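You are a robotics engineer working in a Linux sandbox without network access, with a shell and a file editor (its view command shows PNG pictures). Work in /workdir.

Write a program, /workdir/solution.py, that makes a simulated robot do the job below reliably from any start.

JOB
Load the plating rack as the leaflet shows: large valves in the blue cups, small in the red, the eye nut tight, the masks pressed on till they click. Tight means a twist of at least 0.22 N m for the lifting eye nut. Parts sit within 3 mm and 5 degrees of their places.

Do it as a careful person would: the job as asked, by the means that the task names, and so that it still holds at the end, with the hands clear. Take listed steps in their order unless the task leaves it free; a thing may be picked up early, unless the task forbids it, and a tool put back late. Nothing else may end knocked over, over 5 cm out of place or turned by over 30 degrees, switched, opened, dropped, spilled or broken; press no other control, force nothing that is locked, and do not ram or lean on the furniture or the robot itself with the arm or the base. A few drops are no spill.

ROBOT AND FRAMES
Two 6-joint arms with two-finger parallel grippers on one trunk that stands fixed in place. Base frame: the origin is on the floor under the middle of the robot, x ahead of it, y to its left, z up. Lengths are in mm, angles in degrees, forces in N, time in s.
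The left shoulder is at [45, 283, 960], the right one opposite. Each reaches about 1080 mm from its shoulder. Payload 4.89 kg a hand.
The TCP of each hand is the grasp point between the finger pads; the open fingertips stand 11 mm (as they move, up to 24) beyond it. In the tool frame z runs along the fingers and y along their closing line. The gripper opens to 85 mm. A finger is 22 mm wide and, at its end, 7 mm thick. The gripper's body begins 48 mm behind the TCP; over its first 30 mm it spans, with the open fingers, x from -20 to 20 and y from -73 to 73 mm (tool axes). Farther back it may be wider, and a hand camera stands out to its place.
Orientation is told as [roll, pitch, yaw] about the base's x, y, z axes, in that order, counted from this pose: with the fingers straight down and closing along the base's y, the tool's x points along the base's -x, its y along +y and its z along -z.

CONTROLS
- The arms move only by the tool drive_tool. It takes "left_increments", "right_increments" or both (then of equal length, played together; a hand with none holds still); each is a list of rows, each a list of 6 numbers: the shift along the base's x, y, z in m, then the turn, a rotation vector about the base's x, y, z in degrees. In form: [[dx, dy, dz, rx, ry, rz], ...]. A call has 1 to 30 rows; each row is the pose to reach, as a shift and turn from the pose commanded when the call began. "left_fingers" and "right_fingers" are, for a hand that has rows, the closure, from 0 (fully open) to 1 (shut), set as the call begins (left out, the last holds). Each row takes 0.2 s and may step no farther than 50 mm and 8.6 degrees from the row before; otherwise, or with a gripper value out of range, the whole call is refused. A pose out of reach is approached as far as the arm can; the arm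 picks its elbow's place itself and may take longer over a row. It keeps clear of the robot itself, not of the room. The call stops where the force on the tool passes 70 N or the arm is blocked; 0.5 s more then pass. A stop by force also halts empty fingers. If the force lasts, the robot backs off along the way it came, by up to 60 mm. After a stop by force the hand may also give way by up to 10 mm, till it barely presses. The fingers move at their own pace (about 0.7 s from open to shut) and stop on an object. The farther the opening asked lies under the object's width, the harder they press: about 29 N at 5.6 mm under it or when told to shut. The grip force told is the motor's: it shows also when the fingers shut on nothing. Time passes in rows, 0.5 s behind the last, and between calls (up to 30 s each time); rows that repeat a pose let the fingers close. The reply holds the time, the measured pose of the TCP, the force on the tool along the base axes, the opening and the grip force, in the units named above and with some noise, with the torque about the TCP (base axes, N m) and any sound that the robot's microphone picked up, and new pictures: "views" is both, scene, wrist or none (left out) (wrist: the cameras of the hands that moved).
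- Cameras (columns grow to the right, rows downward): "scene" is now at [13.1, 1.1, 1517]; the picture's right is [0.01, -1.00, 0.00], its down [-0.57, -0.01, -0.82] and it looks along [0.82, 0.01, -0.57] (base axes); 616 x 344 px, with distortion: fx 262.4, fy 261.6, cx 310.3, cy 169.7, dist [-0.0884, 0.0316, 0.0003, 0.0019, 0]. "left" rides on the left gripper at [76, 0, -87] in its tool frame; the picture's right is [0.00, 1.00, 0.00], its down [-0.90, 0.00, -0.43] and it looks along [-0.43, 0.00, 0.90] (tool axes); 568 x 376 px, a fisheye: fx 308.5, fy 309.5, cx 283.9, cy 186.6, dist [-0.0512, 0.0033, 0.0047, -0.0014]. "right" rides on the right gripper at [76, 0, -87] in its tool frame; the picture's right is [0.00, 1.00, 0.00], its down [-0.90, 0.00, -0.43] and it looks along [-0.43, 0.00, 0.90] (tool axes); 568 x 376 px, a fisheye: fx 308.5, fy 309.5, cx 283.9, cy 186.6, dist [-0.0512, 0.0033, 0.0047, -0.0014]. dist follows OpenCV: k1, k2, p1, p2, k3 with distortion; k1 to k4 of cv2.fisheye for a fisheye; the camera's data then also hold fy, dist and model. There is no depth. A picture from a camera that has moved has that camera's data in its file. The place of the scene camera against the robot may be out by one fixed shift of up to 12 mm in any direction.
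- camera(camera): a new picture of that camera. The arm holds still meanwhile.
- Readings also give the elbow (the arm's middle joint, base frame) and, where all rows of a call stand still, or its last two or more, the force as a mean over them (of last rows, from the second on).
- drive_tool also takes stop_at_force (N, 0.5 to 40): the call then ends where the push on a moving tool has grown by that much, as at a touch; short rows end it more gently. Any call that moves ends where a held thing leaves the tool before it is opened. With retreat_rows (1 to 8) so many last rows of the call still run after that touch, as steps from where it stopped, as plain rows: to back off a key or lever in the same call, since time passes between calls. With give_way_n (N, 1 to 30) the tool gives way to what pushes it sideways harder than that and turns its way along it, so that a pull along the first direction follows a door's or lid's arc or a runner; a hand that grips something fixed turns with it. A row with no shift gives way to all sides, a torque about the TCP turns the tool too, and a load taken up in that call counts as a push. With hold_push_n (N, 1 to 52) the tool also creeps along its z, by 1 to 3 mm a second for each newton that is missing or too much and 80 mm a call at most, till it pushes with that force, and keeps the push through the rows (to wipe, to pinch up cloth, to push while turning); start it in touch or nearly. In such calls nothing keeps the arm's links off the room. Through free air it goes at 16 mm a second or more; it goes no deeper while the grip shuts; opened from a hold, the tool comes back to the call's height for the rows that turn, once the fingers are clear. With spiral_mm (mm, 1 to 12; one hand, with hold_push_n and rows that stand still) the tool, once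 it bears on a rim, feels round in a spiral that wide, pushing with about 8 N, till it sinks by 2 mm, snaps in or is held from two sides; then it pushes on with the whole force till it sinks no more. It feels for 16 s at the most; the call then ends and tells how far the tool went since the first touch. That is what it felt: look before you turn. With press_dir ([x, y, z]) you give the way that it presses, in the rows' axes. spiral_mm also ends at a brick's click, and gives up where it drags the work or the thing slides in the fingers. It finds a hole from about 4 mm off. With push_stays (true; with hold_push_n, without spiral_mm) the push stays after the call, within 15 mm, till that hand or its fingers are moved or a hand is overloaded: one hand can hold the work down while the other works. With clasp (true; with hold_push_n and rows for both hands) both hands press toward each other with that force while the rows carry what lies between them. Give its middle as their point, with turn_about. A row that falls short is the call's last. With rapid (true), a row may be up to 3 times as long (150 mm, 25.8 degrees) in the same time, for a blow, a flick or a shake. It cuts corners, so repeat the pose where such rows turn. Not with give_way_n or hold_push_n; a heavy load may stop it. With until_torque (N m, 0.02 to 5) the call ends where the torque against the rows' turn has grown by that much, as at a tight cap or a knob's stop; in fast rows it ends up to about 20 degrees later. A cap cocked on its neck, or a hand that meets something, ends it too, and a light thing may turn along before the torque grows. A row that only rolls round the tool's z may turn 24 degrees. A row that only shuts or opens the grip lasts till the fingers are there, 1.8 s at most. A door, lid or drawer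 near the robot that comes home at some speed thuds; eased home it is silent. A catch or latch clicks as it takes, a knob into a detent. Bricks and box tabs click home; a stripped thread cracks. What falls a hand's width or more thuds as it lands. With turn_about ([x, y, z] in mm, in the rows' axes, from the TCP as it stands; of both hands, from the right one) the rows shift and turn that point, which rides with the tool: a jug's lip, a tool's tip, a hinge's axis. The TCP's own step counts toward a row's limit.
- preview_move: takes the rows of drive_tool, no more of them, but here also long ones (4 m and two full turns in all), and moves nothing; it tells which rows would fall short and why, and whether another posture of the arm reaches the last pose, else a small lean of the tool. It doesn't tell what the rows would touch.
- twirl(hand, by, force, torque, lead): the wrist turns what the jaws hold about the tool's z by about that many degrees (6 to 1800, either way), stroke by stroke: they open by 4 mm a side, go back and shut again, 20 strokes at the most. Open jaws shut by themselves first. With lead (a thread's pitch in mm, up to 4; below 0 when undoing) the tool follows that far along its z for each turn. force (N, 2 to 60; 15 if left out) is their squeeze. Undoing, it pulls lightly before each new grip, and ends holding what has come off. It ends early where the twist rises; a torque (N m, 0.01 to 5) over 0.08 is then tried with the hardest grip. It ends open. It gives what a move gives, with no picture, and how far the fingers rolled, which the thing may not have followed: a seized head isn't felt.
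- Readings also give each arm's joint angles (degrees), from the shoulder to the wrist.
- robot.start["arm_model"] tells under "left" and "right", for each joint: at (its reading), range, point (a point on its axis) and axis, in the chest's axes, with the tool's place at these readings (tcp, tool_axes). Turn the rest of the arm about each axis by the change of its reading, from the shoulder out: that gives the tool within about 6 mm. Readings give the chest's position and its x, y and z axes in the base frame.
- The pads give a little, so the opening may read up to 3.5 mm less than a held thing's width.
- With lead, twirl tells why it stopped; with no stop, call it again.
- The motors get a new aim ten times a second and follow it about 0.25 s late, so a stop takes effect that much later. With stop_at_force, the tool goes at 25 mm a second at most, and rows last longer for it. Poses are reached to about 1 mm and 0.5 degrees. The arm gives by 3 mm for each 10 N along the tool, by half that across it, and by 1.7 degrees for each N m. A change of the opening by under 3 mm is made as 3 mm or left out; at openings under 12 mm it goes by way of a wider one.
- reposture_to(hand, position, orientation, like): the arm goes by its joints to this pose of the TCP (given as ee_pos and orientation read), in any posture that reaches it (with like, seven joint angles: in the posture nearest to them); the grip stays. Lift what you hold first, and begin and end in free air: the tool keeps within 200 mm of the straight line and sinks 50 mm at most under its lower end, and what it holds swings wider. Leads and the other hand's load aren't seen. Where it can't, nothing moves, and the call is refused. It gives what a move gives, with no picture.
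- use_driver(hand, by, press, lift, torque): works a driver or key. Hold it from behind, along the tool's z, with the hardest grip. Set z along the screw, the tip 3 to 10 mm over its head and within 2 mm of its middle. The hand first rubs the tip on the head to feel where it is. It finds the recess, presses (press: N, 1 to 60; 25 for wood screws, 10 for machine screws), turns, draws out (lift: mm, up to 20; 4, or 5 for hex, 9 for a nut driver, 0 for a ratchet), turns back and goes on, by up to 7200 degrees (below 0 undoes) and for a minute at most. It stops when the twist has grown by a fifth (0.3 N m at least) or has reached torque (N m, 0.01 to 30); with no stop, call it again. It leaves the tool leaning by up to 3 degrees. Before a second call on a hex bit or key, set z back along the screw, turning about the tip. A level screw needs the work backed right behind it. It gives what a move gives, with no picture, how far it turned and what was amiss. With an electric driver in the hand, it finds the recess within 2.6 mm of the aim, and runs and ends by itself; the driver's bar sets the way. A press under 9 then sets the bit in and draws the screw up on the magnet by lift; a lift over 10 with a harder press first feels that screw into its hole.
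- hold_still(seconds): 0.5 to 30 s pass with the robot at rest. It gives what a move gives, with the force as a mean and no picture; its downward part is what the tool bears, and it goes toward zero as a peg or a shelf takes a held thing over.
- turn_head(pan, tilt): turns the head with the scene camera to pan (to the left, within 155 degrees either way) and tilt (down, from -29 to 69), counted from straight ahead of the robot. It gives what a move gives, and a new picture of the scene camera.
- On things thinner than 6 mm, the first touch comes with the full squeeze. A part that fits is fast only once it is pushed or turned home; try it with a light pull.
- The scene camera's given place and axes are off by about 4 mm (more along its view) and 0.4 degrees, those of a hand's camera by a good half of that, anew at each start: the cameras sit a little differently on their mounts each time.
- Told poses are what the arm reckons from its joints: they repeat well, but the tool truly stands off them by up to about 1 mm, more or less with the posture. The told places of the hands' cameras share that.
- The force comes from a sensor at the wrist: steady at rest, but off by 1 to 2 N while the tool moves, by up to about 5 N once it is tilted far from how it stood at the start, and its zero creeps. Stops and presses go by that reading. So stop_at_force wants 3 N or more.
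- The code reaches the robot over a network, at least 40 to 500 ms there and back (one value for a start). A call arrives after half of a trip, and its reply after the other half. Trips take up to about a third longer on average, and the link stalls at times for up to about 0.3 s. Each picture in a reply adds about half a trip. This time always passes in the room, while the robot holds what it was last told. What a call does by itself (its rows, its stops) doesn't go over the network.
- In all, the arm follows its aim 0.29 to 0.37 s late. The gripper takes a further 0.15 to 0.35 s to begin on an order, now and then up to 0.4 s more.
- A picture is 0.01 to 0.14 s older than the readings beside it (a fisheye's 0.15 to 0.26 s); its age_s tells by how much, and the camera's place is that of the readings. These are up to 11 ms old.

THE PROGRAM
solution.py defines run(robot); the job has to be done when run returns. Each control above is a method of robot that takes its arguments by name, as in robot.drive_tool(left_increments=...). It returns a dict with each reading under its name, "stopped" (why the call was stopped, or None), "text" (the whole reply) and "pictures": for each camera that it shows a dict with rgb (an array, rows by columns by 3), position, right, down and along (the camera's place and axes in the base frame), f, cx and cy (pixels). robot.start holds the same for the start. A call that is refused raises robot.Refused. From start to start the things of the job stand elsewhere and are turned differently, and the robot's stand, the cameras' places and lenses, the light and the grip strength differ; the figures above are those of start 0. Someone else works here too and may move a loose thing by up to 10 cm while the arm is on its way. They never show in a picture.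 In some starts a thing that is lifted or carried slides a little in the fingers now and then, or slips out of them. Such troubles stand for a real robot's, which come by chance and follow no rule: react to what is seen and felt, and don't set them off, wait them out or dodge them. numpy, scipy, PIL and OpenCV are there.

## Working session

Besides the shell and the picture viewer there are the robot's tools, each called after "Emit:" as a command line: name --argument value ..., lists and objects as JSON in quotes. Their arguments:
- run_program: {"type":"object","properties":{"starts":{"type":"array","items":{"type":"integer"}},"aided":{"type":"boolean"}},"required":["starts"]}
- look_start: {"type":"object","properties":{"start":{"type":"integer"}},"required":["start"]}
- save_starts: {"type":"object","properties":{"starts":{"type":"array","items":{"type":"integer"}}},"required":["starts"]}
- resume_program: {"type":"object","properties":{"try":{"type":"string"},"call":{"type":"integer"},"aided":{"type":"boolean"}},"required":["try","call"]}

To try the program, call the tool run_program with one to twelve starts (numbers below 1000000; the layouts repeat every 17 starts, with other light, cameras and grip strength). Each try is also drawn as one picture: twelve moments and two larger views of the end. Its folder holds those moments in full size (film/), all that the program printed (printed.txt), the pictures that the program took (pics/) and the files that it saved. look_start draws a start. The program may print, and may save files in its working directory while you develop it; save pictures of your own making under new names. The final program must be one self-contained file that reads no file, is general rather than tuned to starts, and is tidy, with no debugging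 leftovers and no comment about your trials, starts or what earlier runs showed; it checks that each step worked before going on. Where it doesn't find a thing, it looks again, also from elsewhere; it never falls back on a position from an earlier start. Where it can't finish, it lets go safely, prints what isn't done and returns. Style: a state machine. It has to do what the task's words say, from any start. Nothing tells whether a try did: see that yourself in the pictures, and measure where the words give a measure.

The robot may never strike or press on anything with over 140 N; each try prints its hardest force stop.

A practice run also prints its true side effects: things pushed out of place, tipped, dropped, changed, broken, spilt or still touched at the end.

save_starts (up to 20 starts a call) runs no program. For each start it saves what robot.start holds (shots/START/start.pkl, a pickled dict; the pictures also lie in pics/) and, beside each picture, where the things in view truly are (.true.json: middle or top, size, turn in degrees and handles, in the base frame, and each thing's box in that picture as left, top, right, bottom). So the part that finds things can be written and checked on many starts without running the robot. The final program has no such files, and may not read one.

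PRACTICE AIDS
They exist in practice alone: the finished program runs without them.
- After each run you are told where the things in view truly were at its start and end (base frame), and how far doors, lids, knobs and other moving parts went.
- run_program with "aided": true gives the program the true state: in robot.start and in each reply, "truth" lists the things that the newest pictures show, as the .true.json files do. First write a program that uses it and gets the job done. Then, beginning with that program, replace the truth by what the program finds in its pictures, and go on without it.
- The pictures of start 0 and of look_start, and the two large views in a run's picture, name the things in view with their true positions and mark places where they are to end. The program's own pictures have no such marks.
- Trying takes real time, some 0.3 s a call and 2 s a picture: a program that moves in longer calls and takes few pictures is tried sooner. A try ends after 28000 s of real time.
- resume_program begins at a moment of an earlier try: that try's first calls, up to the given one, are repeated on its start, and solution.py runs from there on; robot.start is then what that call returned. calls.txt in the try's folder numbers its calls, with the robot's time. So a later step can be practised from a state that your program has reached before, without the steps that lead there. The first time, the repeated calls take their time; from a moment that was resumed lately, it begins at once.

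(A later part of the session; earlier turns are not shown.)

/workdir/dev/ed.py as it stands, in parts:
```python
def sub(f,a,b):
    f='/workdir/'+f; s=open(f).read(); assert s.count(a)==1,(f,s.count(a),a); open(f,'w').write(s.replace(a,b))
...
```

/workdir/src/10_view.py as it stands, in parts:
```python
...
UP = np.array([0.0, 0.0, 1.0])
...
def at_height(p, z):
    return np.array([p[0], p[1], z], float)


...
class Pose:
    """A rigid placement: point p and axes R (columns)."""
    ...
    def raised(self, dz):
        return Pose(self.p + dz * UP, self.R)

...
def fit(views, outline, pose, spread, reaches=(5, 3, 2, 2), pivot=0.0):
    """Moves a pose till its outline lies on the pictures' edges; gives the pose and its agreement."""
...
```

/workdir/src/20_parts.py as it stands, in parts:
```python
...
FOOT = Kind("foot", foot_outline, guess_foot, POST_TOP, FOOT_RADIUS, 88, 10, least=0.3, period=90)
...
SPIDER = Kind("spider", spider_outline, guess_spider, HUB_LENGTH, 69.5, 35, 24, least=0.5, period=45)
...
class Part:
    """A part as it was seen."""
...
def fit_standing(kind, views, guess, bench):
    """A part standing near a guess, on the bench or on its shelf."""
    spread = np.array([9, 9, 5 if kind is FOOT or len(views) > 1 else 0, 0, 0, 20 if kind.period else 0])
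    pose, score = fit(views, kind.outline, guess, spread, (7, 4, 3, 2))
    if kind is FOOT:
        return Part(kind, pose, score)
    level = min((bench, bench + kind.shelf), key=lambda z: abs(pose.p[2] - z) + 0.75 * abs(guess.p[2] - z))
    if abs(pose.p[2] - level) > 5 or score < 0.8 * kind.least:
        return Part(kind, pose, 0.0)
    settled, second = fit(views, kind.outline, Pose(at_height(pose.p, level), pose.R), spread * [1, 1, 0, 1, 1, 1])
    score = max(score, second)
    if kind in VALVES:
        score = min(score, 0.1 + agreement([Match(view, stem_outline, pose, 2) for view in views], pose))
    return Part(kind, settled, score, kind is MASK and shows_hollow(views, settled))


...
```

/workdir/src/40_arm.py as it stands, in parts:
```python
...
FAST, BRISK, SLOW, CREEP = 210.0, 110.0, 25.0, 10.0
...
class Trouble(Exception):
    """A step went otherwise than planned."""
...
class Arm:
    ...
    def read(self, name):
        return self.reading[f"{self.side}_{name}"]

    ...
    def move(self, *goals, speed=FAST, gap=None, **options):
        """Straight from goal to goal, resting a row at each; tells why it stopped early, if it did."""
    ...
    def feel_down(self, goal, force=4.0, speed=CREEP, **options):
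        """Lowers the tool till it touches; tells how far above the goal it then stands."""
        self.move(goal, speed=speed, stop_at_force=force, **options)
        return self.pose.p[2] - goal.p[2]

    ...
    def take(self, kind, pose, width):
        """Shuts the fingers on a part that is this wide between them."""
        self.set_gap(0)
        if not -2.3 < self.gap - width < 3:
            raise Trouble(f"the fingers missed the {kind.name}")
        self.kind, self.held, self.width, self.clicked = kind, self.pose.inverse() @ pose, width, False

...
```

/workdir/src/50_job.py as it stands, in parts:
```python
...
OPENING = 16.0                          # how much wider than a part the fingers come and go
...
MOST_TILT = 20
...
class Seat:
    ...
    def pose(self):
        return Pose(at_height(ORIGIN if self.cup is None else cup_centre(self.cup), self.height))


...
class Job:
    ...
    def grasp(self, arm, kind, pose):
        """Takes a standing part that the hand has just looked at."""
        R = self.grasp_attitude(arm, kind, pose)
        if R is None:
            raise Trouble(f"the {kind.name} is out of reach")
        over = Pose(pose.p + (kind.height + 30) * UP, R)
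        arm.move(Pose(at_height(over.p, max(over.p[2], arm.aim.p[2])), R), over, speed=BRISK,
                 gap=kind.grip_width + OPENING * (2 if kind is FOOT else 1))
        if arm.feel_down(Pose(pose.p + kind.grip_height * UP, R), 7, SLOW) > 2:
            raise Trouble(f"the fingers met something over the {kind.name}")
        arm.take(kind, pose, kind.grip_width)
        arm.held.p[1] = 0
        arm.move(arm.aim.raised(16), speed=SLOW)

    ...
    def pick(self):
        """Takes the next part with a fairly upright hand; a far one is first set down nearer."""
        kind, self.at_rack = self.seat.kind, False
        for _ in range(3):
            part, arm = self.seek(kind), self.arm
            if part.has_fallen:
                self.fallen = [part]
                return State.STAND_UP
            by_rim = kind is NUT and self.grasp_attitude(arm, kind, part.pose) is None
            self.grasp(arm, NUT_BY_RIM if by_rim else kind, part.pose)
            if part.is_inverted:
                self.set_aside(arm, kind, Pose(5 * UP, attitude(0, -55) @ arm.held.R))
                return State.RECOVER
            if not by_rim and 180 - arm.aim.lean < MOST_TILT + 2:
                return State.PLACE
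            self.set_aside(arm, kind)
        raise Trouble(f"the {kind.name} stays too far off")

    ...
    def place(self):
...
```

```bash
cd /workdir; cat src/00_head.py src/10_view.py
```

```text
import math
from dataclasses import dataclass, replace
from enum import Enum, auto
from typing import Callable

import cv2
import numpy as np
from scipy.ndimage import gaussian_filter1d
from scipy.spatial.transform import Rotation

# ---------------------------------------------------------------- geometry

UP = np.array([0.0, 0.0, 1.0])
FINGERS_DOWN = np.diag([-1.0, 1.0, -1.0])
FULL_GAP = 85.0
FINGERTIP = 23.4            # how far the shut fingers stand beyond the TCP


def fingertip(gap):
    return FINGERTIP - 12 * (gap / FULL_GAP) ** 2


def turn(rotvec_deg):
    return Rotation.from_rotvec(np.radians(rotvec_deg)).as_matrix()


def rotvec(matrix):
    return np.degrees(Rotation.from_matrix(matrix).as_rotvec())


def unit(v):
    return v / (np.linalg.norm(v, axis=-1, keepdims=True) + 1e-12)


def heading(deg):
    return np.array([math.cos(math.radians(deg)), math.sin(math.radians(deg)), 0.0])


def bearing(v):
    return math.degrees(math.atan2(v[1], v[0]))


def wrap(deg, period=360.0):
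    return (deg + period / 2) % period - period / 2


def flat_distance(a, b):
    return math.hypot(a[0] - b[0], a[1] - b[1])


def at_height(p, z):
    return np.array([p[0], p[1], z], float)


def attitude(yaw, tilt=0.0):
    """Tool axes with level jaws and the fingers leaning by tilt towards yaw."""
    return turn(yaw * UP) @ turn([0.0, -tilt, 0.0]) @ FINGERS_DOWN


class Pose:
    """A rigid placement: point p and axes R (columns)."""

    def __init__(self, p, R=None):
        self.p = np.array(p, float)
        self.R = np.eye(3) if R is None else R

    def __matmul__(self, other):
        return Pose(self.place(other.p), self.R @ other.R)

    def place(self, local):
        return np.asarray(local, float) @ self.R.T + self.p

    def inverse(self):
        return Pose(-self.R.T @ self.p, self.R.T)

    def moved(self, step, pivot=0.0):
        """Shifted by step[:3] and turned by step[3:], in base axes, about the point pivot up its own z."""
        R = turn(step[3:]) @ self.R
        return Pose(self.p + step[:3] + pivot * (self.R[:, 2] - R[:, 2]), R)

    def raised(self, dz):
        return Pose(self.p + dz * UP, self.R)

    @property
    def yaw(self):
        return bearing(self.R[:, 0])

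    @property
    def lean(self):
        return math.degrees(math.acos(min(1.0, max(-1.0, self.R[2, 2]))))


# ---------------------------------------------------------------- pictures

RED = (1.0, -1.0, 0.0)
BLUE = (0.0, -1.0, 1.0)
GREEN = (-1.0, 1.0, 0.0)
YELLOW = (0.6, 0.4, -1.0)
BRIGHT = (0.33, 0.34, 0.33)
DARK = (-0.33, -0.34, -0.33)


class View:
    """A fisheye picture of a hand camera; mount corrects the camera's told place."""

    def __init__(self, picture, mount, tool, gap):
        self.rgb = np.asarray(picture["rgb"], np.float32)
        self.focal = np.array([picture["f"], picture["fy"]])
        self.centre = np.array([picture["cx"], picture["cy"]])
        self.dist = np.asarray(picture["dist"], float)
        axes = np.array([picture["right"], picture["down"], picture["along"]], float).T
        self.told = Pose(picture["position"], Rotation.from_matrix(axes).as_matrix())
        self.tool, self.gap = tool, gap
        self.set_mount(mount)

    def set_mount(self, mount):
        self.camera = self.told @ Pose(mount[:3], turn(mount[3:]))

    def stretch(self, angle):
        q, k = angle * angle, self.dist
        return 1 + q * (k[0] + q * (k[1] + q * (k[2] + q * k[3])))

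    def project(self, points):
        c = (points - self.camera.p) @ self.camera.R
        off_axis = np.hypot(c[..., 0], c[..., 1]) + 1e-9
        angle = np.arctan2(off_axis, c[..., 2])
        return self.centre + self.focal * c[..., :2] * (angle * self.stretch(angle) / off_axis)[..., None]

    def on_plane(self, pixels, z):
        """Where the rays through these pixels meet the level plane at z."""
        xy = (np.asarray(pixels, float) - self.centre) / self.focal
        radius = np.linalg.norm(xy, axis=-1) + 1e-9
        angle = radius
        for _ in range(8):
            angle = radius / self.stretch(angle)
        rays = np.concatenate([xy * (np.sin(angle) / radius)[..., None], np.cos(angle)[..., None]], -1)
        rays = rays @ self.camera.R.T
        return self.camera.p + rays * ((z - self.camera.p[2]) / rays[..., 2])[..., None]

    def shows(self, pixels, margin=4):
        size = np.array(self.rgb.shape[1::-1])
        return np.all((pixels > margin) & (pixels < size - 1 - margin), -1)

    def behind_fingers(self, points):
        """Which points the fingers hide, or all but touch in the picture."""
        eye, points = self.tool.inverse().place(self.camera.p), self.tool.inverse().place(points)
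        tips = fingertip(self.gap) + 0.5
        hidden = np.zeros(points.shape[:-1], bool)
        for face in (11.5, 0.0, -11.0):
            share = (eye[0] - face) / np.maximum(eye[0] - points[..., 0], eye[0] - face)
            y, z = (eye[k] + share * (points[..., k] - eye[k]) for k in (1, 2))
            aside, width = np.abs(y) - self.gap / 2, 15 + 0.5 * np.maximum(tips - 16 - z, 0)
            hidden |= (points[..., 0] < 12) & (z < tips) & (-1.5 < aside) & (aside < width)
        return hidden

    def sample(self, pixels):
        grid = np.asarray(pixels, np.float32)
        return cv2.remap(self.rgb, grid[..., 0], grid[..., 1], cv2.INTER_LINEAR,
                         borderMode=cv2.BORDER_REPLICATE)


# ---------------------------------------------------------------- outlines

class Edges:
    """Points on a part's outline, each with its tangent, the way out of the part, and the
    colour in which the part exceeds its background there (zero where either may)."""

    def __init__(self, points, along, out, colour):
        self.points, self.along, self.out = points, along, out
        self.colour = np.broadcast_to(np.zeros(3) if colour is None else colour, points.shape)

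    @staticmethod
    def join(pieces):
        return Edges(*(np.concatenate([getattr(piece, name) for piece in pieces])
                       for name in ("points", "along", "out", "colour")))

    def only(self, keep):
        return Edges(self.points[keep], self.along[keep], self.out[keep], self.colour[keep])


def rim(eye, centre, radius, colour, wall=None, bore=False, count=32):
    """A level circle. With wall True or False, only where its wall does or doesn't face the eye."""
    angles = (np.arange(count) + 0.5) * 2 * np.pi / count
    radial = np.stack([np.cos(angles), np.sin(angles), np.zeros(count)], 1)
    edges = Edges(np.asarray(centre) + radius * radial, np.cross(UP, radial),
                  -radial if bore else radial, colour)
    if wall is None:
        return edges
    return edges.only((np.sum(edges.out * (eye - edges.points), 1) > 0) == wall)


def flanks(eye, centre, radius, height, colour, count=8):
    """The two straight sides of an upright cylinder, as the eye sees them."""
    towards = at_height(eye - np.asarray(centre), 0.0)
    spread = math.degrees(math.acos(min(1.0, radius / (np.linalg.norm(towards) + 1e-9))))
    out = np.repeat([heading(bearing(towards) + side * spread) for side in (1, -1)], count, 0)
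    rise = np.tile((np.arange(count) + 0.5) * height / count, 2)[:, None] * UP
    edges = Edges(np.asarray(centre) + radius * out + rise, np.tile(UP, (2 * count, 1)), out, colour)
    return edges.only(np.full(2 * count, spread > 30))


def cylinder(eye, centre, radius, height, colour, bore=False, count=32):
    """The two ends of the silhouette of an upright cylinder, or of a shallow bore."""
    top = np.asarray(centre) + height * UP
    return Edges.join([rim(eye, top, radius, colour, bool(eye[2] < top[2]), bore, count),
                       rim(eye, centre, radius, colour, bool(eye[2] > centre[2]), bore, count)])


def lathe(eye, profile, colour):
    """The silhouette, from any side, of a turned part whose wall runs through these (radius, height) points."""
    corners = np.array([(0, profile[0][1]), *profile, (0, profile[-1][1])], float)
    steps = np.diff(corners, axis=0)
    normals = unit(steps[:, ::-1] * [1, -1])
    # A band faces the eye where the cosine of the angle from the eye's bearing passes its limit.
    limits = np.sum(normals * (corners[1:] - [0, eye[2]]), 1) / (normals[:, 0] * math.hypot(*eye[:2]) + 1e-9)
    pieces = []
    for band in range(1, len(steps)):
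        ring = rim(eye, corners[band, 1] * UP, corners[band, 0], colour, count=int(10 + 2 * corners[band, 0]))
        facing = ring.out @ heading(bearing(eye))
        ring.out = ring.out * normals[band - 1:band + 1, 0].sum() + UP * normals[band - 1:band + 1, 1].sum()
        pieces.append(ring.only((facing > limits[band - 1]) != (facing > limits[band])))
        count = math.ceil(np.linalg.norm(steps[band]) / 3)
        for side in (1, -1) if abs(limits[band]) < 1 else ():
            axes = np.array([heading(bearing(eye) + side * math.degrees(math.acos(limits[band]))), UP])
            points = corners[band] + (np.arange(count)[:, None] + 0.5) / count * steps[band]
            pieces.append(Edges(points @ axes, np.tile(unit(steps[band]) @ axes, (count, 1)),
                                np.tile(normals[band] @ axes, (count, 1)), colour))
    return Edges.join(pieces)


def wire(eye, points, along, radius, colour):
    """The two sides of a round wire through the points."""
    out = unit(np.cross(along, eye - points))
    return Edges.join([Edges(points + side * radius * out, along, side * out, colour) for side in (1, -1)])


def behind(eye, points, centre, radius, height):
    """Which points an upright cylinder hides from the eye."""
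    sight = eye - points
    rise = np.where(np.abs(sight[:, 2]) < 1e-6, 1e-6, sight[:, 2])
    ends = np.clip((centre[2] + np.array([[0.0], [height]]) - points[:, 2]) / rise, 0, 1)
    offset = np.asarray(centre[:2]) - points[:, :2]
    nearest = np.sum(offset * sight[:, :2], 1) / (np.sum(sight[:, :2] ** 2, 1) + 1e-9)
    nearest = np.clip(nearest, ends.min(0), ends.max(0))
    passes = np.linalg.norm(nearest[:, None] * sight[:, :2] - offset, axis=1) < radius
    return passes & (ends.max(0) > ends.min(0))


# ---------------------------------------------------------------- fitting outlines to pictures

class Match:
    """The edges of a picture that lie nearest to an outline, within reach pixels of it."""

    STEP = 0.5

    def __init__(self, view, outline, pose, reach):
        edges = outline(pose.inverse().place(view.camera.p))
        placed = pose.place(edges.points)
        edges = edges.only(view.shows(view.project(placed)) & ~view.behind_fingers(placed))
        self.view, self.points = view, edges.points
        pixels = view.project(pose.place(edges.points))
        along = unit(view.project(pose.place(edges.points + 0.1 * edges.along)) - pixels)
        out = view.project(pose.place(edges.points + 0.1 * edges.out)) - pixels
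        normal = along[:, ::-1] * [1, -1]
        self.normal = normal * np.sign(np.sum(normal * out, 1, keepdims=True))
        self.pixels, self.strength = pixels, np.zeros(len(pixels))
        if len(pixels):
            self.search(edges.colour, along, reach)

    def search(self, colour, along, reach):
        steps = np.arange(-reach - 2, reach + 2.01, self.STEP)
        line = self.pixels[:, None] + steps[None, :, None] * self.normal[:, None]
        profile = sum(self.view.sample(line + side * along[:, None]) for side in (-1, 0, 1)) / 3
        slope = -gaussian_filter1d(profile, 1.3, axis=1, order=1) / self.STEP
        drop = np.where(colour.any(1)[:, None], np.einsum("nsc,nc->ns", slope, colour),
                        np.linalg.norm(slope, axis=2) / math.sqrt(3))
        peak = (drop[:, 1:-1] >= drop[:, :-2]) & (drop[:, 1:-1] > drop[:, 2:])
        nearness = np.exp(-0.5 * (steps[1:-1] / reach) ** 2) * (np.abs(steps[1:-1]) <= reach)
        merit = np.maximum(drop[:, 1:-1], 0) * peak * nearness
        rows, best = np.arange(len(drop)), merit.argmax(1) + 1
        before, top, after = (drop[rows, best + k] for k in (-1, 0, 1))
        fine = np.clip(0.5 * (before - after) / np.minimum(before - 2 * top + after, -1e-6), -0.5, 0.5)
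        self.pixels = self.pixels + (steps[best] + fine * self.STEP)[:, None] * self.normal
        self.strength = np.where(merit.max(1) > 0, top, 0.0)

    @property
    def weight(self):
        return np.clip((self.strength - 1.5) / 4.5, 0, 1)

    def misfit(self, pose):
        return np.sum((self.view.project(pose.place(self.points)) - self.pixels) * self.normal, 1)


def solve(residuals, weights, start, spread, tolerance):
    """Robust Gauss-Newton; each unknown is drawn to zero within its spread (0: it stays)."""
    free = np.flatnonzero(spread)
    x = np.array(start, float)
    prior = np.diag((0.5 / np.asarray(spread, float)[free]) ** 2)
    for _ in range(3):
        r = residuals(x)
        slopes = np.stack([(residuals(x + 0.01 * np.eye(len(x))[k]) - r) / 0.01 for k in free], 1)
        weighted = slopes.T * (weights / (1 + (r / tolerance) ** 2) ** 2)
        x[free] -= np.linalg.solve(weighted @ slopes + prior, weighted @ r + prior @ x[free])
    return x


def agreement(matches, pose):
    """The share of an outline that lies on edges of the pictures."""
    good = np.concatenate([m.weight * np.exp(-(m.misfit(pose) / 0.9) ** 2) for m in matches])
    return good.sum() / max(len(good), 20)


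def fit(views, outline, pose, spread, reaches=(5, 3, 2, 2), pivot=0.0):
    """Moves a pose till its outline lies on the pictures' edges; gives the pose and its agreement."""
    step, matches = np.zeros(6), []
    for reach in reaches:
        matches = [Match(view, outline, pose.moved(step, pivot), reach) for view in views]
        step = solve(lambda x: np.concatenate([m.misfit(pose.moved(x, pivot)) for m in matches]),
                     np.concatenate([m.weight for m in matches]), step, spread, reach / 2)
    return pose.moved(step, pivot), agreement(matches, pose.moved(step, pivot))
```

```bash
cd /workdir; cat src/30_fallen.py src/40_arm.py
```

```text
# ---------------------------------------------------------------- parts that have fallen over

def fallen_valve_outline(radius):
    profile = ((radius, 0), (radius, 1.5), (radius - 3, 4.3), (7.5, 9), (4.5, 15), (STEM_RADIUS, 23),
               (STEM_RADIUS, VALVE_LENGTH))
    return lambda eye: lathe(eye, profile, None)


def fallen_sleeve_outline(eye):
    return lathe(eye, ((11, 0), (11, SLEEVE_LENGTH)), None)


def fallen_nut_outline(eye):
    ring, body = nut_ring(eye), lathe(eye, ((11.5, 0), (11.5, 13.6)), YELLOW)
    return Edges.join([ring.only(~behind(eye, ring.points, ORIGIN, 12, 15)), body])


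def fallen_mask_outline(eye):
    return lathe(eye, ((6.45, 0), (6.45, 18), (5.6, 21), (3.8, MASK_LENGTH)), YELLOW)


def yellowness(image):
    return channel(image, YELLOW)


def paleness(image):
    blue = image[..., 2] / (image[..., 0] + 1)
    return np.clip(400 * (blue - np.median(blue)), 0, 50) * (image[..., 0] > 0.7 * np.median(image[..., 0]))


def glint(image):
    return np.minimum(cv2.morphologyEx(image.min(-1), cv2.MORPH_TOPHAT, np.ones((5, 5), np.uint8)), 90)


@dataclass(frozen=True)
class Fallen:
    """How a kind of part looks, and is pinched, when it lies on its side."""
    outline: Callable
    feature: Callable       # makes it stand out in a map,
    bar: tuple              # as a bar of this width from one height on the part to another
    rests: tuple            # how high the two ends of its axis may lie; first on the bare bench
    least: float
    holds: tuple            # each a height on the part and its width there, or its length if taken by the ends
    bite: float             # how far under the axis the fingertips reach


def fallen_valve(radius):
    return Fallen(fallen_valve_outline(radius), glint, (3, 20, VALVE_LENGTH),
                  ((radius, STEM_RADIUS), (38, 5), (radius + 2, 34)), 0.3, ((40, 7), (30, 7), (55, 7)), 6)


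FALLEN = {
    LARGE_VALVE: fallen_valve(LARGE_VALVE.radius),
    SMALL_VALVE: fallen_valve(SMALL_VALVE.radius),
    SLEEVE: Fallen(fallen_sleeve_outline, paleness, (22, 0, SLEEVE_LENGTH), ((11, 11), (19, 19)), 0.55,
                   ((35, 22), (22, 22), (47, 22), (SLEEVE_LENGTH / 2, SLEEVE_LENGTH)), 8),
    NUT: Fallen(fallen_nut_outline, yellowness, (26, 0, NUT.height), ((13.5, 2.5), (21.5, 10.5)), 0.36,
                ((31, 35), (6, 23)), 4.5),
    MASK: Fallen(fallen_mask_outline, yellowness, (13, 0, MASK_LENGTH), ((6.5, 6.5), (15, 15)), 0.6,
                 ((17.5, 13), (8, 13), (MASK_LENGTH / 2, MASK_LENGTH)), 4.5),
}


def lying_pose(underside, axis):
    """The pose of a part whose axis runs this way; the ring of a nut lies flat."""
    return Pose(underside, turn(bearing(axis) * UP) @ turn([0, math.degrees(math.acos(unit(axis)[2])), 0]))


def lying_on_bench(kind):
    low, high = FALLEN[kind].rests[0]
    return lying_pose(low * UP, np.array([kind.height, 0, high - low]))


def find_bars(fallen, view, bench):
    """Where a picture shows bars like a fallen part's, as level poses whose x runs along them."""
    width, first, last = fallen.bar
    half = (last - first) / 2

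    def pattern(yaw):
        along, across = (np.abs(stencil(1.4 * half + 8) @ heading(yaw + side)[:2]) for side in (0, 90))
        line = np.clip((width / 2 - across) / CELL + 0.5, 0, 1)
        inside, beyond = line * (along < half), line * (np.abs(along - 1.2 * half - 3) < 0.2 * half + 2)
        beside = (np.abs(across - width / 2 - 5) < 3) & (along < half)
        return inside / inside.sum() - 0.5 * beyond / beyond.sum() - 0.5 * beside / beside.sum()

    level = bench + np.mean(fallen.rests[0])
    image, seen = flatten(view, level)
    yaws, feature = np.arange(0, 180, min(15, 120 / half)), fallen.feature(image)
    scores = np.array([cv2.filter2D(feature, -1, pattern(yaw)) for yaw in yaws])
    return [cell_pose(cell, level, yaws[scores[(slice(None), *cell)].argmax()])
            for cell in peaks(scores.max(0) * seen, 12, 6, 7 + 2 * int(half / 7))]


def ways_to_lie(kind, view, bar, bench):
    """The poses in which a part would show as this bar."""
    _, first, last = FALLEN[kind].bar
    half = (last - first) / 2
    for way in (1, -1):
        for shift in (-18, -6, 6, 18) if kind in VALVES else (0,):
            pixels = view.project(bar.place(np.outer([shift - half, shift + half], [way, 0, 0])))
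            for rest in FALLEN[kind].rests:
                start, end = (view.on_plane(pixel, bench + np.interp(height, (0, kind.height), rest))
                              for pixel, height in zip(pixels, (first, last)))
                yield lying_pose((start + end) / 2 - (first + half) * unit(end - start), end - start)


def shine(view, pose):
    """How much brighter than the picture as a whole the streak along a valve's stem is."""
    stem = pose.place(np.linspace(20, 100, 20)[:, None] * UP)
    pixels = view.project(stem[:, None] + np.linspace(-2.5, 2.5, 7)[:, None] * pose.R[:, 1])
    return np.median(view.sample(pixels).min(-1).max(1)) / np.median(view.rgb[::8, ::8])


def fit_fallen(kind, views, guess, bench, reaches):
    """A part lying near a guess. It scores less where it is partly unseen, rests on nothing or, as a valve, is dull."""
    sloping = 15 if kind in VALVES else 0.7
    pose, score = fit(views, FALLEN[kind].outline, guess, [9, 9, 5, sloping, sloping, 20], reaches, kind.height / 2)
    pose = lying_pose(pose.p, pose.R[:, 2])
    axis = pose.place(np.linspace(0, kind.height, 9)[:, None] * UP)
    in_sight = [np.mean(view.shows(view.project(axis)) & ~view.behind_fingers(axis)) for view in views]
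    score *= np.mean(sorted(in_sight)[-2:])
    floor = min(axis[[0, -1], 2] - FALLEN[kind].rests[0]) - bench
    score *= np.interp(floor, (-9, -3, 9, 30), (0, 1, 1, 0.5))
    if kind in VALVES:
        score *= np.interp(np.mean([shine(view, pose) for view in views]), (0.5, 1.1), (0.3, 1))
    return Part(kind, pose, score)


def polish(part, views, bench):
    """Fits a fallen part anew from poses all round its own, as long as that makes it clearer."""
    for _ in range(4):
        side, axis = part.pose.R[:, 1], part.pose.R[:, 2]
        shifts = [5 * axis, 12 * axis, 3 * side, 3 * UP]
        turns = [8 * UP, 180 * UP] + [5 * side] * (part.kind in VALVES)
        steps = [np.r_[shift, ORIGIN] for shift in shifts] + [np.r_[ORIGIN, by] for by in turns]
        best = clearest(fit_fallen(kind, views, part.pose.moved(way * step, kind.height / 2), bench, (4, 2))
                        for kind in part.kind.alike for step in steps for way in (1, -1))[0]
        if best.score < part.score + 0.005:
            break
        part = best
    return part


def find_fallen(kind, views, bench, near=None):
    """The fallen parts that the views agree on, the clearest first; with near, only those about that part."""
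    found = [fit_fallen(kind, views, near.pose, bench, (6, 4, 2))] if near else []
    for view in views:
        for bar in find_bars(FALLEN[kind], view, bench):
            if near is None or flat_distance(bar.p, near.middle) < 60:
                rough = clearest(fit_fallen(kind, views, pose, bench, (6,)) for pose in ways_to_lie(kind, view, bar, bench))
                found += [fit_fallen(kind, views, part.pose, bench, (6, 4, 2)) for part in rough[:3]]
    standing = find(kind.alike, views, bench)
    found = [part for part in found if not any(
        flat_distance(part.middle, other.middle) < 9 and other.score > part.score for other in standing)]
    found = [polish(part, views, bench) for part in distinct(clearest(found))[:6]]
    return distinct(clearest(part for part in found if part.score > FALLEN[kind].least))


@dataclass(frozen=True, eq=False)
class Pinch:
    """A way to take a fallen part between level jaws, which turn it by skew into this pose as they shut."""
    hold: tuple
    skew: float
    pose: Pose
    tool: Pose


def pinches(part):
    fallen = FALLEN[part.kind]
    for height, width in fallen.holds:
        by_ends = width == part.kind.height
        for skew in (0,) if by_ends else (0, -20, 20):
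            pose = part.pose.moved(np.r_[ORIGIN, skew * UP], height)
            for yaw in (wrap(bearing(pose.R[:, 2]) + 90 * by_ends + flip) for flip in (0, 180)):
                for tilt in range(-55, 56, 5):
                    R = attitude(yaw, tilt)
                    lowest_corner = 11 * abs(R[2, 0]) - fingertip(width) * R[2, 2]
                    point = pose.place(height * UP) - 0.2 * tilt * heading(yaw) + (lowest_corner - fallen.bite) * UP
                    yield Pinch((height, width), skew, pose, Pose(point, R))

# ---------------------------------------------------------------- the arms

GIVE = 0.5                  # how far the commanded pose runs ahead of the tool for each newton of a push
ROW_TIME, MOST_ROWS = 0.2, 30
FAST, BRISK, SLOW, CREEP = 210.0, 110.0, 25.0, 10.0
MOST_YAW = 135.0


class Trouble(Exception):
    """A step went otherwise than planned."""


def tool_yaw(R):
    return wrap(bearing(R[:, 1]) - 90)


def between(start, end, share):
    """A tool pose on the way between two; its yaw never passes behind, where the wrist's range ends."""
    yaws = tool_yaw(start.R), tool_yaw(end.R)
    first, last = turn(-yaws[0] * UP) @ start.R, turn(-yaws[1] * UP) @ end.R
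    leaning = turn(share * rotvec(last @ first.T)) @ first
    return Pose(start.p + share * (end.p - start.p), turn((yaws[0] + share * (yaws[1] - yaws[0])) * UP) @ leaning)


def hand_balls(gap):
    """Balls that cover the wrist, the gripper and its camera: x, y, z in the tool's frame, and radius."""
    balls = [(0, 0, -242, 62), (0, 0, -190, 50), (0, 0, -135, 45), (0, 0, -80, 38), (76, 0, -97, 28)]
    for side in (1, -1):
        balls += [(x, side * (gap / 2 + 4), z, 4) for x in (-8, 0, 8) for z in (20, 13, 6)]
        balls += [(0, side * (gap / 2 + 9), -6, 14), (0, side * (gap / 2 + 18), -28, 21), (0, side * 48, -62, 26)]
    return np.array(balls, float)


def clearances(tool, balls, columns):
    """How far balls that ride on the tool keep from each of these upright cylinders."""
    middles, columns = tool.place(balls[:, :3]), np.array(columns, float).reshape(-1, 1, 4)
    aside = np.linalg.norm(middles[:, :2] - columns[..., :2], axis=-1) - columns[..., 3]
    above = middles[:, 2] - columns[..., 2]
    return (np.hypot(np.maximum(aside, 0), np.maximum(above, 0)) - balls[:, 3]).min(1)


def clearance(tool, balls, columns):
    return clearances(tool, balls, columns).min(initial=1e3)


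def floor_at(z):
    return (0, 0, z, 1e4)


def can_stand(held, gap):
    """Whether a part that sits like this in the fingers can be stood on the bench."""
    tool = held.inverse()
    return tool.lean > 180 - 58 and clearance(tool, hand_balls(gap), [floor_at(0)]) > 1.8


class Arm:
    def __init__(self, robot, side):
        self.robot, self.side = robot, side
        self.outward = 1 if side == "left" else -1
        self.reading = robot.start
        self.aim = self.pose
        self.mount = np.zeros(6)
        self.bench = ROUGH_BENCH
        self.kind = self.held = None    # the part in the fingers and its pose in the tool's frame
        self.width = 0.0                # of that part, where it is held
        self.clicked = False
        model = robot.start["arm_model"][side]
        point, axis = np.array(model["point"], float), np.array(model["axis"], float)
        point[6] += axis[6] * ((point[5] - point[6]) @ axis[6])
        across = axis[1] * np.sign(axis[1, 1])
        links = [np.linalg.norm(np.cross(point[b] - point[a], across)) for a, b in ((1, 3), (3, 4), (4, 6))]
        self.shoulder = point[0] + robot.start["chest position"]
        self.offset = (point[6] - point[0]) @ across
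        self.span, self.wrist_link = links[0] + links[1], links[2]
        self.hand_length = np.linalg.norm(model["tcp"] - point[6])

    def read(self, name):
        return self.reading[f"{self.side}_{name}"]

    @property
    def pose(self):
        turned = Rotation.from_euler("xyz", self.read("orientation"), degrees=True).as_matrix()
        return Pose(self.read("ee_pos"), turned @ FINGERS_DOWN)

    @property
    def gap(self):
        return self.read("finger_gap")

    @property
    def force(self):
        return np.array(self.read("force"))

    @property
    def twist(self):
        return self.read("ft_torque")[2]

    def forearm_end(self, tool):
        """Two points on the axis of the wrist's first joint: the one on the forearm, and the one by the hand."""
        wrist = tool.p - self.hand_length * tool.R[:, 2] - self.shoulder
        across = heading(bearing(wrist) + 90 - math.degrees(math.asin(self.offset / math.hypot(*wrist[:2]))))
        by_hand = self.shoulder + wrist - self.wrist_link * unit(np.cross(tool.R[:, 2], across))
        return np.array([by_hand - self.offset * across, by_hand])

    def reaches(self, tool, share=0.985):
        """Whether the arm gets there with its elbow still bent."""
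        return np.linalg.norm(self.forearm_end(tool)[0] - self.shoulder) < share * self.span

    def balls(self, tool, gap):
        """The balls of the hand, and before them those that cover the forearm's end."""
        ends = tool.inverse().place(np.linspace(*self.forearm_end(tool), 3))
        return np.vstack([np.c_[ends, [68] * 3], hand_balls(gap)])

    def drawn_in(self, tool):
        """The pose, drawn towards the shoulder as far as the arm needs to reach it."""
        back = unit(at_height(self.shoulder - tool.p, 0))
        nearer = (Pose(tool.p + by * back, tool.R) for by in range(0, 300, 2))
        return next((pose for pose in nearer if self.reaches(pose, 0.997)), tool)

    def way(self, start, goal, count):
        """The poses of so many even steps to a goal, each within reach."""
        return [self.drawn_in(between(start, goal, (k + 1) / count)) for k in range(count)]

    def look(self):
        return View(self.robot.camera(camera=self.side)["pictures"][self.side], self.mount, self.pose, self.gap)

    def drive(self, poses, gap=None, **options):
        """One call of drive_tool through these poses; tells why it stopped, if it did."""
        rows = [[*((pose.p - self.aim.p) / 1000).tolist(), *rotvec(pose.R @ self.aim.R.T).tolist()] for pose in poses]
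        options[f"{self.side}_increments"] = rows
        if gap is not None:
            options[f"{self.side}_fingers"] = float(np.clip(1 - gap / FULL_GAP, 0, 1))
        self.reading = self.robot.drive_tool(**options)
        self.clicked |= any(sound in str(self.reading.get("heard")) for sound in ("snap", "click"))
        stopped, end = self.reading["stopped"], poses[-1]
        if self.kind and ("left the tool" in str(stopped) or self.gap < self.width - 4):
            self.aim, self.kind = self.pose, None
            raise Trouble("the part has slipped out of the fingers")
        if stopped and ("limit" in stopped or not {"stop_at_force", "until_torque", "spiral_mm"} & set(options)):
            self.aim = self.pose
            raise Trouble(stopped)
        stray = np.linalg.norm(self.pose.p - end.p)
        if "hold_push_n" in options:
            self.aim = Pose(at_height(self.pose.p if "spiral_mm" in options else end.p,
                                      self.pose.p[2] - GIVE * self.force[2]), end.R)
            if stopped and "until_torque" in options:
                self.aim.R = attitude(tool_yaw(self.pose.R))
        elif stopped:
            way = unit(end.p - self.aim.p)
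            self.aim = Pose(self.aim.p + way * (way @ (self.pose.p - self.aim.p)), end.R)
        elif stray > 12:
            self.aim = self.pose
            raise Trouble("the arm fell short of its aim")
        elif len(poses) > 1 and np.linalg.norm(self.force) < 3.5:
            self.aim = between(end, self.pose, 1.0 if stray > 1.2 else 0.5)
        else:
            self.aim = end
        return stopped

    def move(self, *goals, speed=FAST, gap=None, **options):
        """Straight from goal to goal, resting a row at each; tells why it stopped early, if it did."""
        poses, start = [], self.aim
        for goal in goals:
            way = [self.drawn_in(start), *self.way(start, goal, 6)]
            rows = max(max(np.linalg.norm(b.p - a.p) / (speed * ROW_TIME), np.linalg.norm(rotvec(b.R @ a.R.T)) / 8.2)
                       for a, b in zip(way, way[1:]))
            poses += self.way(start, goal, max(1, math.ceil(6 * rows - 0.01))) + way[-1:]
            start = way[-1]
        calls = math.ceil(len(poses) / MOST_ROWS)
        for call in range(calls):
            stopped = self.drive(poses[len(poses) * call // calls:len(poses) * (call + 1) // calls], gap, **options)
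            if stopped:
                return stopped
        return None

    def feel_down(self, goal, force=4.0, speed=CREEP, **options):
        """Lowers the tool till it touches; tells how far above the goal it then stands."""
        self.move(goal, speed=speed, stop_at_force=force, **options)
        return self.pose.p[2] - goal.p[2]

    def set_gap(self, gap):
        self.drive([self.aim], gap)

    def take(self, kind, pose, width):
        """Shuts the fingers on a part that is this wide between them."""
        self.set_gap(0)
        if not -2.3 < self.gap - width < 3:
            raise Trouble(f"the fingers missed the {kind.name}")
        self.kind, self.held, self.width, self.clicked = kind, self.pose.inverse() @ pose, width, False

    def release(self, gap):
        self.kind = None
        self.set_gap(gap)

    def push_down(self, force, rows=3, **options):
        self.drive([self.aim] * rows, hold_push_n=force, press_dir=[0, 0, -1], **options)

    def roll(self, by, step=22.0, **options):
        """Turns the hand about its own axis, clockwise from above; tells why it stopped early, if it did."""
        count = min(MOST_ROWS - 1, math.ceil(abs(by) / step))
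        poses = [Pose(self.aim.p, self.aim.R @ turn(by * (k + 1) / count * UP)) for k in range(count)]
        return self.drive(poses + poses[-1:], **options)
```

```bash
cd /workdir; cat dev/t20.py; cat dev/slipb.sh; cat dev/x_slip.py; cat dev/ed.py; cat dev/ev.sh
```

```text
import sys; sys.argv=sys.argv[:1]
exec(open('/workdir/dev/kv.py').read())
for run,ns in (('018_start14',(147,151,156,164)),('018_start9',(147,151)),('020_start9',(66,114))):
  for l,vs,P in kept(run):
    if vs[0][0] in ns:
        views=views_of(run,vs); T=[(t['centre'],t['tilt'],t['yaw']) for v in views for t in v.truth or [] if 'spider' in t['name']][:1]
        print(run,vs[0][0],T)
        for g in [g for v in views for g in guess_spider(v,740)][:3]:
            a=fit_standing(SPIDER,views,g,740); p,s=fit(views,spider_outline,g,[9,9,5,5,5,20],(9,7,4,3,2))
            if max(s,a.score)>0.3: print('   ',a.pose.p.round(0),round(a.score,2),'|',p.p.round(0),round(p.lean,1),round(s,2))
#!/bin/bash
# slipb.sh "SLIPS dict" build options...
cd /workdir; (cat dev/x_slip.py; echo "SLIPS=$1") > /tmp/x_slip.py; shift; python dev/build.py dev extra=/tmp/x_slip.py "$@"
def patch(job):
    """the whole job, with parts let go on their way at chosen seats"""
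    bring = Job.bring
    slips = SLIPS.get(_T['n'] if RESUME else int(job.robot.start['right_ee_pos'][0]), {})
    def bring2(self, arm, seat):
        f = slips.pop(SEATS.index(seat), None)
        if f is None: return bring(self, arm, seat)
        above = self.tool_at(arm, seat).raised(self.clear_of_rack - seat.height)
        up = Pose(at_height(arm.aim.p, above.p[2]), arm.aim.R); w = arm.width
        if f < 0: a, b = between(arm.aim, up, max(0, -f - 0.15)), up
        else:
            arm.move(up, speed=BRISK); d = flat_distance(up.p, above.p)
            a, b = between(up, above, max(0, f - 25 / d)), between(up, above, min(1, f + 45 / d))
        arm.move(a, speed=BRISK); arm.kind = None
        arm.move(b, speed=BRISK, gap=w + 6); arm.set_gap(0); arm.look()
        dbg('DROP', seat.kind.name, f, [(t['name'][-10:], t['centre'], t['tilt']) for t in _T['truth'] or [] if t['tilt'] > 2])
        raise Trouble('let go on purpose')
    Job.bring = bring2
def sub(f,a,b):
    f='/workdir/'+f; s=open(f).read(); assert s.count(a)==1,(f,s.count(a),a); open(f,'w').write(s.replace(a,b))
H,V,P,F,A,J='src/00_head.py','src/10_view.py','src/20_parts.py','src/30_fallen.py','src/40_arm.py','src/50_job.py'
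#!/bin/bash
# ev.sh RUN [from] [to]: the events of a run
cd /workdir; awk -v a=${2:-0} -v b=${3:-9999} '{n=$1; gsub(/[\[\]]/,"",n); if (n+0>=a && n+0<=b) print}' runs/$1/log.txt | grep -E "DROP|STOOD|TROUBLE|\] pinch|close fallen|leant|aside|STATE (RECOVER|FINISH|DONE)${MORE:+|$MORE}" | sed 's/  */ /g; s/\[ /[/g; s/ \]/]/g; s/tip mask/m/g; s/ z\[[^]]*\]//; s/\.0\b//g; s/\([0-9][0-9][0-9]\)\.[0-9]*/\1/g; /pinch (/s/) (.*/)/' | cut -c1-${W:-150}
```

```bash
cd /workdir; python - <<'EOF'
exec(open('/workdir/dev/ed.py').read())
sub(P,'''    if kind is FOOT:
        return Part(kind, pose, score)
    level =''','''    if kind is FOOT:
        return Part(kind, pose, score)
    if kind is SPIDER and len(views) > 1:
        propped = Part(kind, *fit(views, kind.outline, guess, spread + [0, 0, 0, 5, 5, 0], (9, 7, 4, 3, 2)))
        if propped.is_propped and propped.score > score:
            return propped
    level =''')
sub(P,'''    @property
    def has_fallen(self):''','''    @property
    def is_propped(self):
        return self.pose.lean > 1.5

    @property
    def has_fallen(self):''')
sub(J,'''        over = Pose(pose.p + (kind.height + 30) * UP, R)
        arm.move(Pose(at_height(over.p, max(over.p[2], arm.aim.p[2])), R), over, speed=BRISK,
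                 gap=kind.grip_width + OPENING * (2 if kind is FOOT else 1))
        if arm.feel_down(Pose(pose.p + kind.grip_height * UP, R), 7, SLOW) > 2:
            raise Trouble(f"the fingers met something over the {kind.name}")
        arm.take(kind, pose, kind.grip_width)
        arm.held.p[1] = 0
''','''        grip = Pose(pose.place(kind.grip_height * UP), R)
        over = grip.raised(kind.height + 30 - kind.grip_height)
        arm.move(Pose(at_height(over.p, max(over.p[2], arm.aim.p[2])), R), over, speed=BRISK,
                 gap=kind.grip_width + OPENING * (2 if kind is FOOT else 1))
        if arm.feel_down(grip, 7, SLOW) > 2:
            raise Trouble(f"the fingers met something over the {kind.name}")
        arm.take(kind, pose, kind.grip_width)
        arm.held.p[1] = 0
''')
sub(J,'''            if not by_rim and 180 - arm.aim.lean < MOST_TILT + 2:''','''            if not (by_rim or part.is_propped) and 180 - arm.aim.lean < MOST_TILT + 2:''')
EOF
grep -n "is_propped" src/*; cat dev/build.py; cat dev/harness.py
```

```text
src/20_parts.py:257:    def is_propped(self):
src/20_parts.py:297:        if propped.is_propped and propped.score > score:
src/50_job.py:583:            if not (by_rim or part.is_propped) and 180 - arm.aim.lean < MOST_TILT + 2:
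"""build.py final | build.py dev [stop=STATE] [resume=state.pkl] [calls=N] [wall=S] [extra=file]"""
import sys, glob, base64, pickle
opt = dict(a.split('=') for a in sys.argv[2:])
src = ''
for f in sorted(glob.glob('/workdir/src/*.py')):
    t = open(f).read().strip('\n')
    src += t + ('\n\n' if f.endswith('00_head.py') else '\n\n\n')
src = src.rstrip('\n') + '\n'
if sys.argv[1] == 'final':
    src = ''.join(l for l in src.splitlines(True) if not l.rstrip().endswith('#dbg'))
else:
    res = {}
    for f in opt['resume'].split(',') if 'resume' in opt else []:
        n = int(f[-8:-4]); line = [l for l in open(f[:-14] + 'calls.txt') if l.split()[0] == str(n)][0]
        res[float(line.split()[1])] = base64.b64encode(open(f, 'rb').read()).decode()
    model = pickle.load(open('/workdir/shots/3/start.pkl', 'rb'))['arm_model']
    src += f"\nCALLS={opt.get('calls', 1500)}; WALL={opt.get('wall', 3000)}; STOP_AT={opt.get('stop', '')!r}; RESUME={res!r}\nARM_MODEL={model!r}\n"
    src += open('/workdir/dev/harness.py').read()
    if 'extra' in opt: src += open(opt['extra']).read()
compile(src, 'solution.py', 'exec')
open('/workdir/solution.py', 'w').write(src)
print(len(src.splitlines()), 'lines')

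# ======================= dev harness
import time as _time, pickle as _pickle, base64 as _b64, traceback as _tb
np.set_printoptions(precision=2, suppress=True, linewidth=200)
class Budget(BaseException): pass
_T = {'n': 0, 'keep': [], 'truth': None}
def dbg(*a):
    print(f"   [{_T['n']}]", *[(f"<{x.p} y{x.yaw:.1f} l{x.lean:.1f}>" if isinstance(x, Pose) else round(float(x), 2) if isinstance(x, (float, np.floating)) else x) for x in a], file=open('log.txt', 'a'))
def keep(label, views, **poses):
    _T['keep'].append((label, [(v.call, v.side, v.mount) for v in views], {k: (p.p, p.R) for k, p in poses.items()}))
    _pickle.dump(_T['keep'], open('keep.pkl', 'wb'))
def tru(name, p):
    t = [t for t in _T['truth'] or [] if name in t['name']]
    if not t: return None
    t = min(t, key=lambda t: flat_distance(t['centre'], p))
    return f"TRUE {t['centre']} z{t['foot_top_z']} y{t['yaw']} t{t['tilt']}"
class Tap:
    def __init__(s, robot):
        s.r = robot; s.start = robot.start; s.Refused = robot.Refused; s.end = _time.time() + WALL
    def __getattr__(s, name):
        def call(**kw):
            _T['n'] += 1
            if _T['n'] > CALLS or _time.time() > s.end: raise Budget()
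            r = getattr(s.r, name)(**kw)
            if r.get('truth'): _T['truth'] = r['truth']
            h = 'left' if 'left_increments' in kw or kw.get('hand') == 'left' else 'right'
            if name == 'camera':
                p = dict(r['pictures'][kw['camera']]); p['rgb'] = cv2.imencode('.png', p['rgb'])[1]
                _pickle.dump({'pic': p, 'truth': r.get('truth'), 'read': {'gap': r[kw['camera'] + '_finger_gap']} if kw['camera'] + '_finger_gap' in r else {}}, open(f"v{_T['n']:04d}.pkl", 'wb'))
            else:
                o = {k: v for k, v in kw.items() if 'incr' not in k}
                n = len(kw.get(h + '_increments', []))
                known = ('clock', 'left', 'right', 'chest', 'head', 'stopped', 'truth')
                extra = [x for x in r['text'].split('\n') if not x.startswith(known)]
                print(_T['n'], h[0], f"t{r['clock']} n{n}", ' '.join(f"{k.replace(h+'_','')[:7]}={round(v,2) if isinstance(v,float) else v}" for k, v in o.items()), r[h + '_ee_pos'], r[h + '_orientation'], 'F', r[h + '_force'], 'Tz', r[h + '_ft_torque'][2], 'g', r[h + '_finger_gap'], r[h + '_grip_force'], (r['stopped'] or '')[:70], *[e[:200] for e in extra], file=open('log.txt', 'a'))
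            return r
        return call
_look = Arm.look
def _look2(self):
    v = _look(self); v.call = _T['n']; v.side = self.side; v.mount = self.mount.copy(); return v
Arm.look = _look2
def _pack(x):
    if isinstance(x, Pose): return ('P', x.p, x.R)
    if isinstance(x, Kind): return ('K', x.name)
    if isinstance(x, Part): return ('T', _pack(x.kind), _pack(x.pose), x.score)
    if isinstance(x, Pinch): return ('N', x.hold, x.skew, _pack(x.pose), _pack(x.tool))
    if isinstance(x, Seat): return ('E', SEATS.index(x))
    if isinstance(x, State): return ('S', x.name)
    if isinstance(x, dict): return ('D', [(_pack(k), _pack(v)) for k, v in x.items()])
    if isinstance(x, (list, tuple, set)): return ('L', type(x).__name__, [_pack(v) for v in x])
    return ('V', x)
def _unpack(x):
    if x[0] == 'P': return Pose(x[1], x[2])
    if x[0] == 'K': return [k for k in (FOOT, *PARTS) if k.name == x[1]][0]
    if x[0] == 'T': return Part(_unpack(x[1]), _unpack(x[2]), x[3])
    if x[0] == 'N': return Pinch(x[1], x[2], _unpack(x[3]), _unpack(x[4]))
    if x[0] == 'E': return SEATS[x[1]]
    if x[0] == 'S': return State.__members__.get(x[1], State.PICK)
    if x[0] == 'D': return {_unpack(k): _unpack(v) for k, v in x[1]}
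    if x[0] == 'L': return {'list': list, 'tuple': tuple, 'set': set}[x[1]](_unpack(v) for v in x[2])
    return x[1]
def snapshot(job):
    d = {k: _pack(v) for k, v in vars(job).items() if k not in ('robot', 'arms', 'arm')}
    a = [(_pack(arm.aim), arm.mount, arm.bench, _pack(arm.kind), _pack(arm.held), arm.clicked, arm is job.arm, arm.width) for arm in job.arms]
    _pickle.dump((_T['n'], d, a), open(f"state_{_T['n']:04d}.pkl", 'wb'))
    dbg('STATE', job.state.name, len(job.seated), f"wall {_time.time()-_T['t0']:.0f}")
    if STOP_AT in (job.state.name, str(len(job.seated))): raise Budget()
def patch(job): pass
def run(robot):
    _T['t0'] = _time.time()
    try:
        if RESUME:
            n, d, a = _pickle.loads(_b64.b64decode(RESUME[min(RESUME, key=lambda t: abs(t - robot.start['clock']))])); _T['n'] = n
            robot.start.setdefault('arm_model', ARM_MODEL)
        job = Job(Tap(robot))
        if RESUME:
            for k, v in d.items(): setattr(job, k, _unpack(v))
            if isinstance(job.loose, dict): job.loose = [Part(k, p) for k, ps in job.loose.items() for p in ps if in_reach(p.p)]
            for arm, (aim, mount, bench, *more) in zip(job.arms, a):
                arm.aim = _unpack(aim); arm.mount = mount; arm.bench = bench
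                if more:
                    arm.kind, arm.held, arm.clicked = _unpack(more[0]), _unpack(more[1]), more[2]
                    if more[3]: job.arm = arm
                    arm.width = more[4] if len(more) > 4 else arm.kind.grip_width if arm.kind else 0
        patch(job)
        job.run()
    except Budget: print('BUDGET/STOP')
    except Exception: print(_tb.format_exc()[-900:])
    print('calls', _T['n'], 'wall', round(_time.time() - _T['t0']))
```

```bash
cd /workdir; dev/slipb.sh "{609:{9:0.35,10:0.5,13:0.5},498:{10:-0.8,11:0.3,15:0.6,17:-0.7}}" calls=1300 wall=5000
```

```text
1878 lines
```

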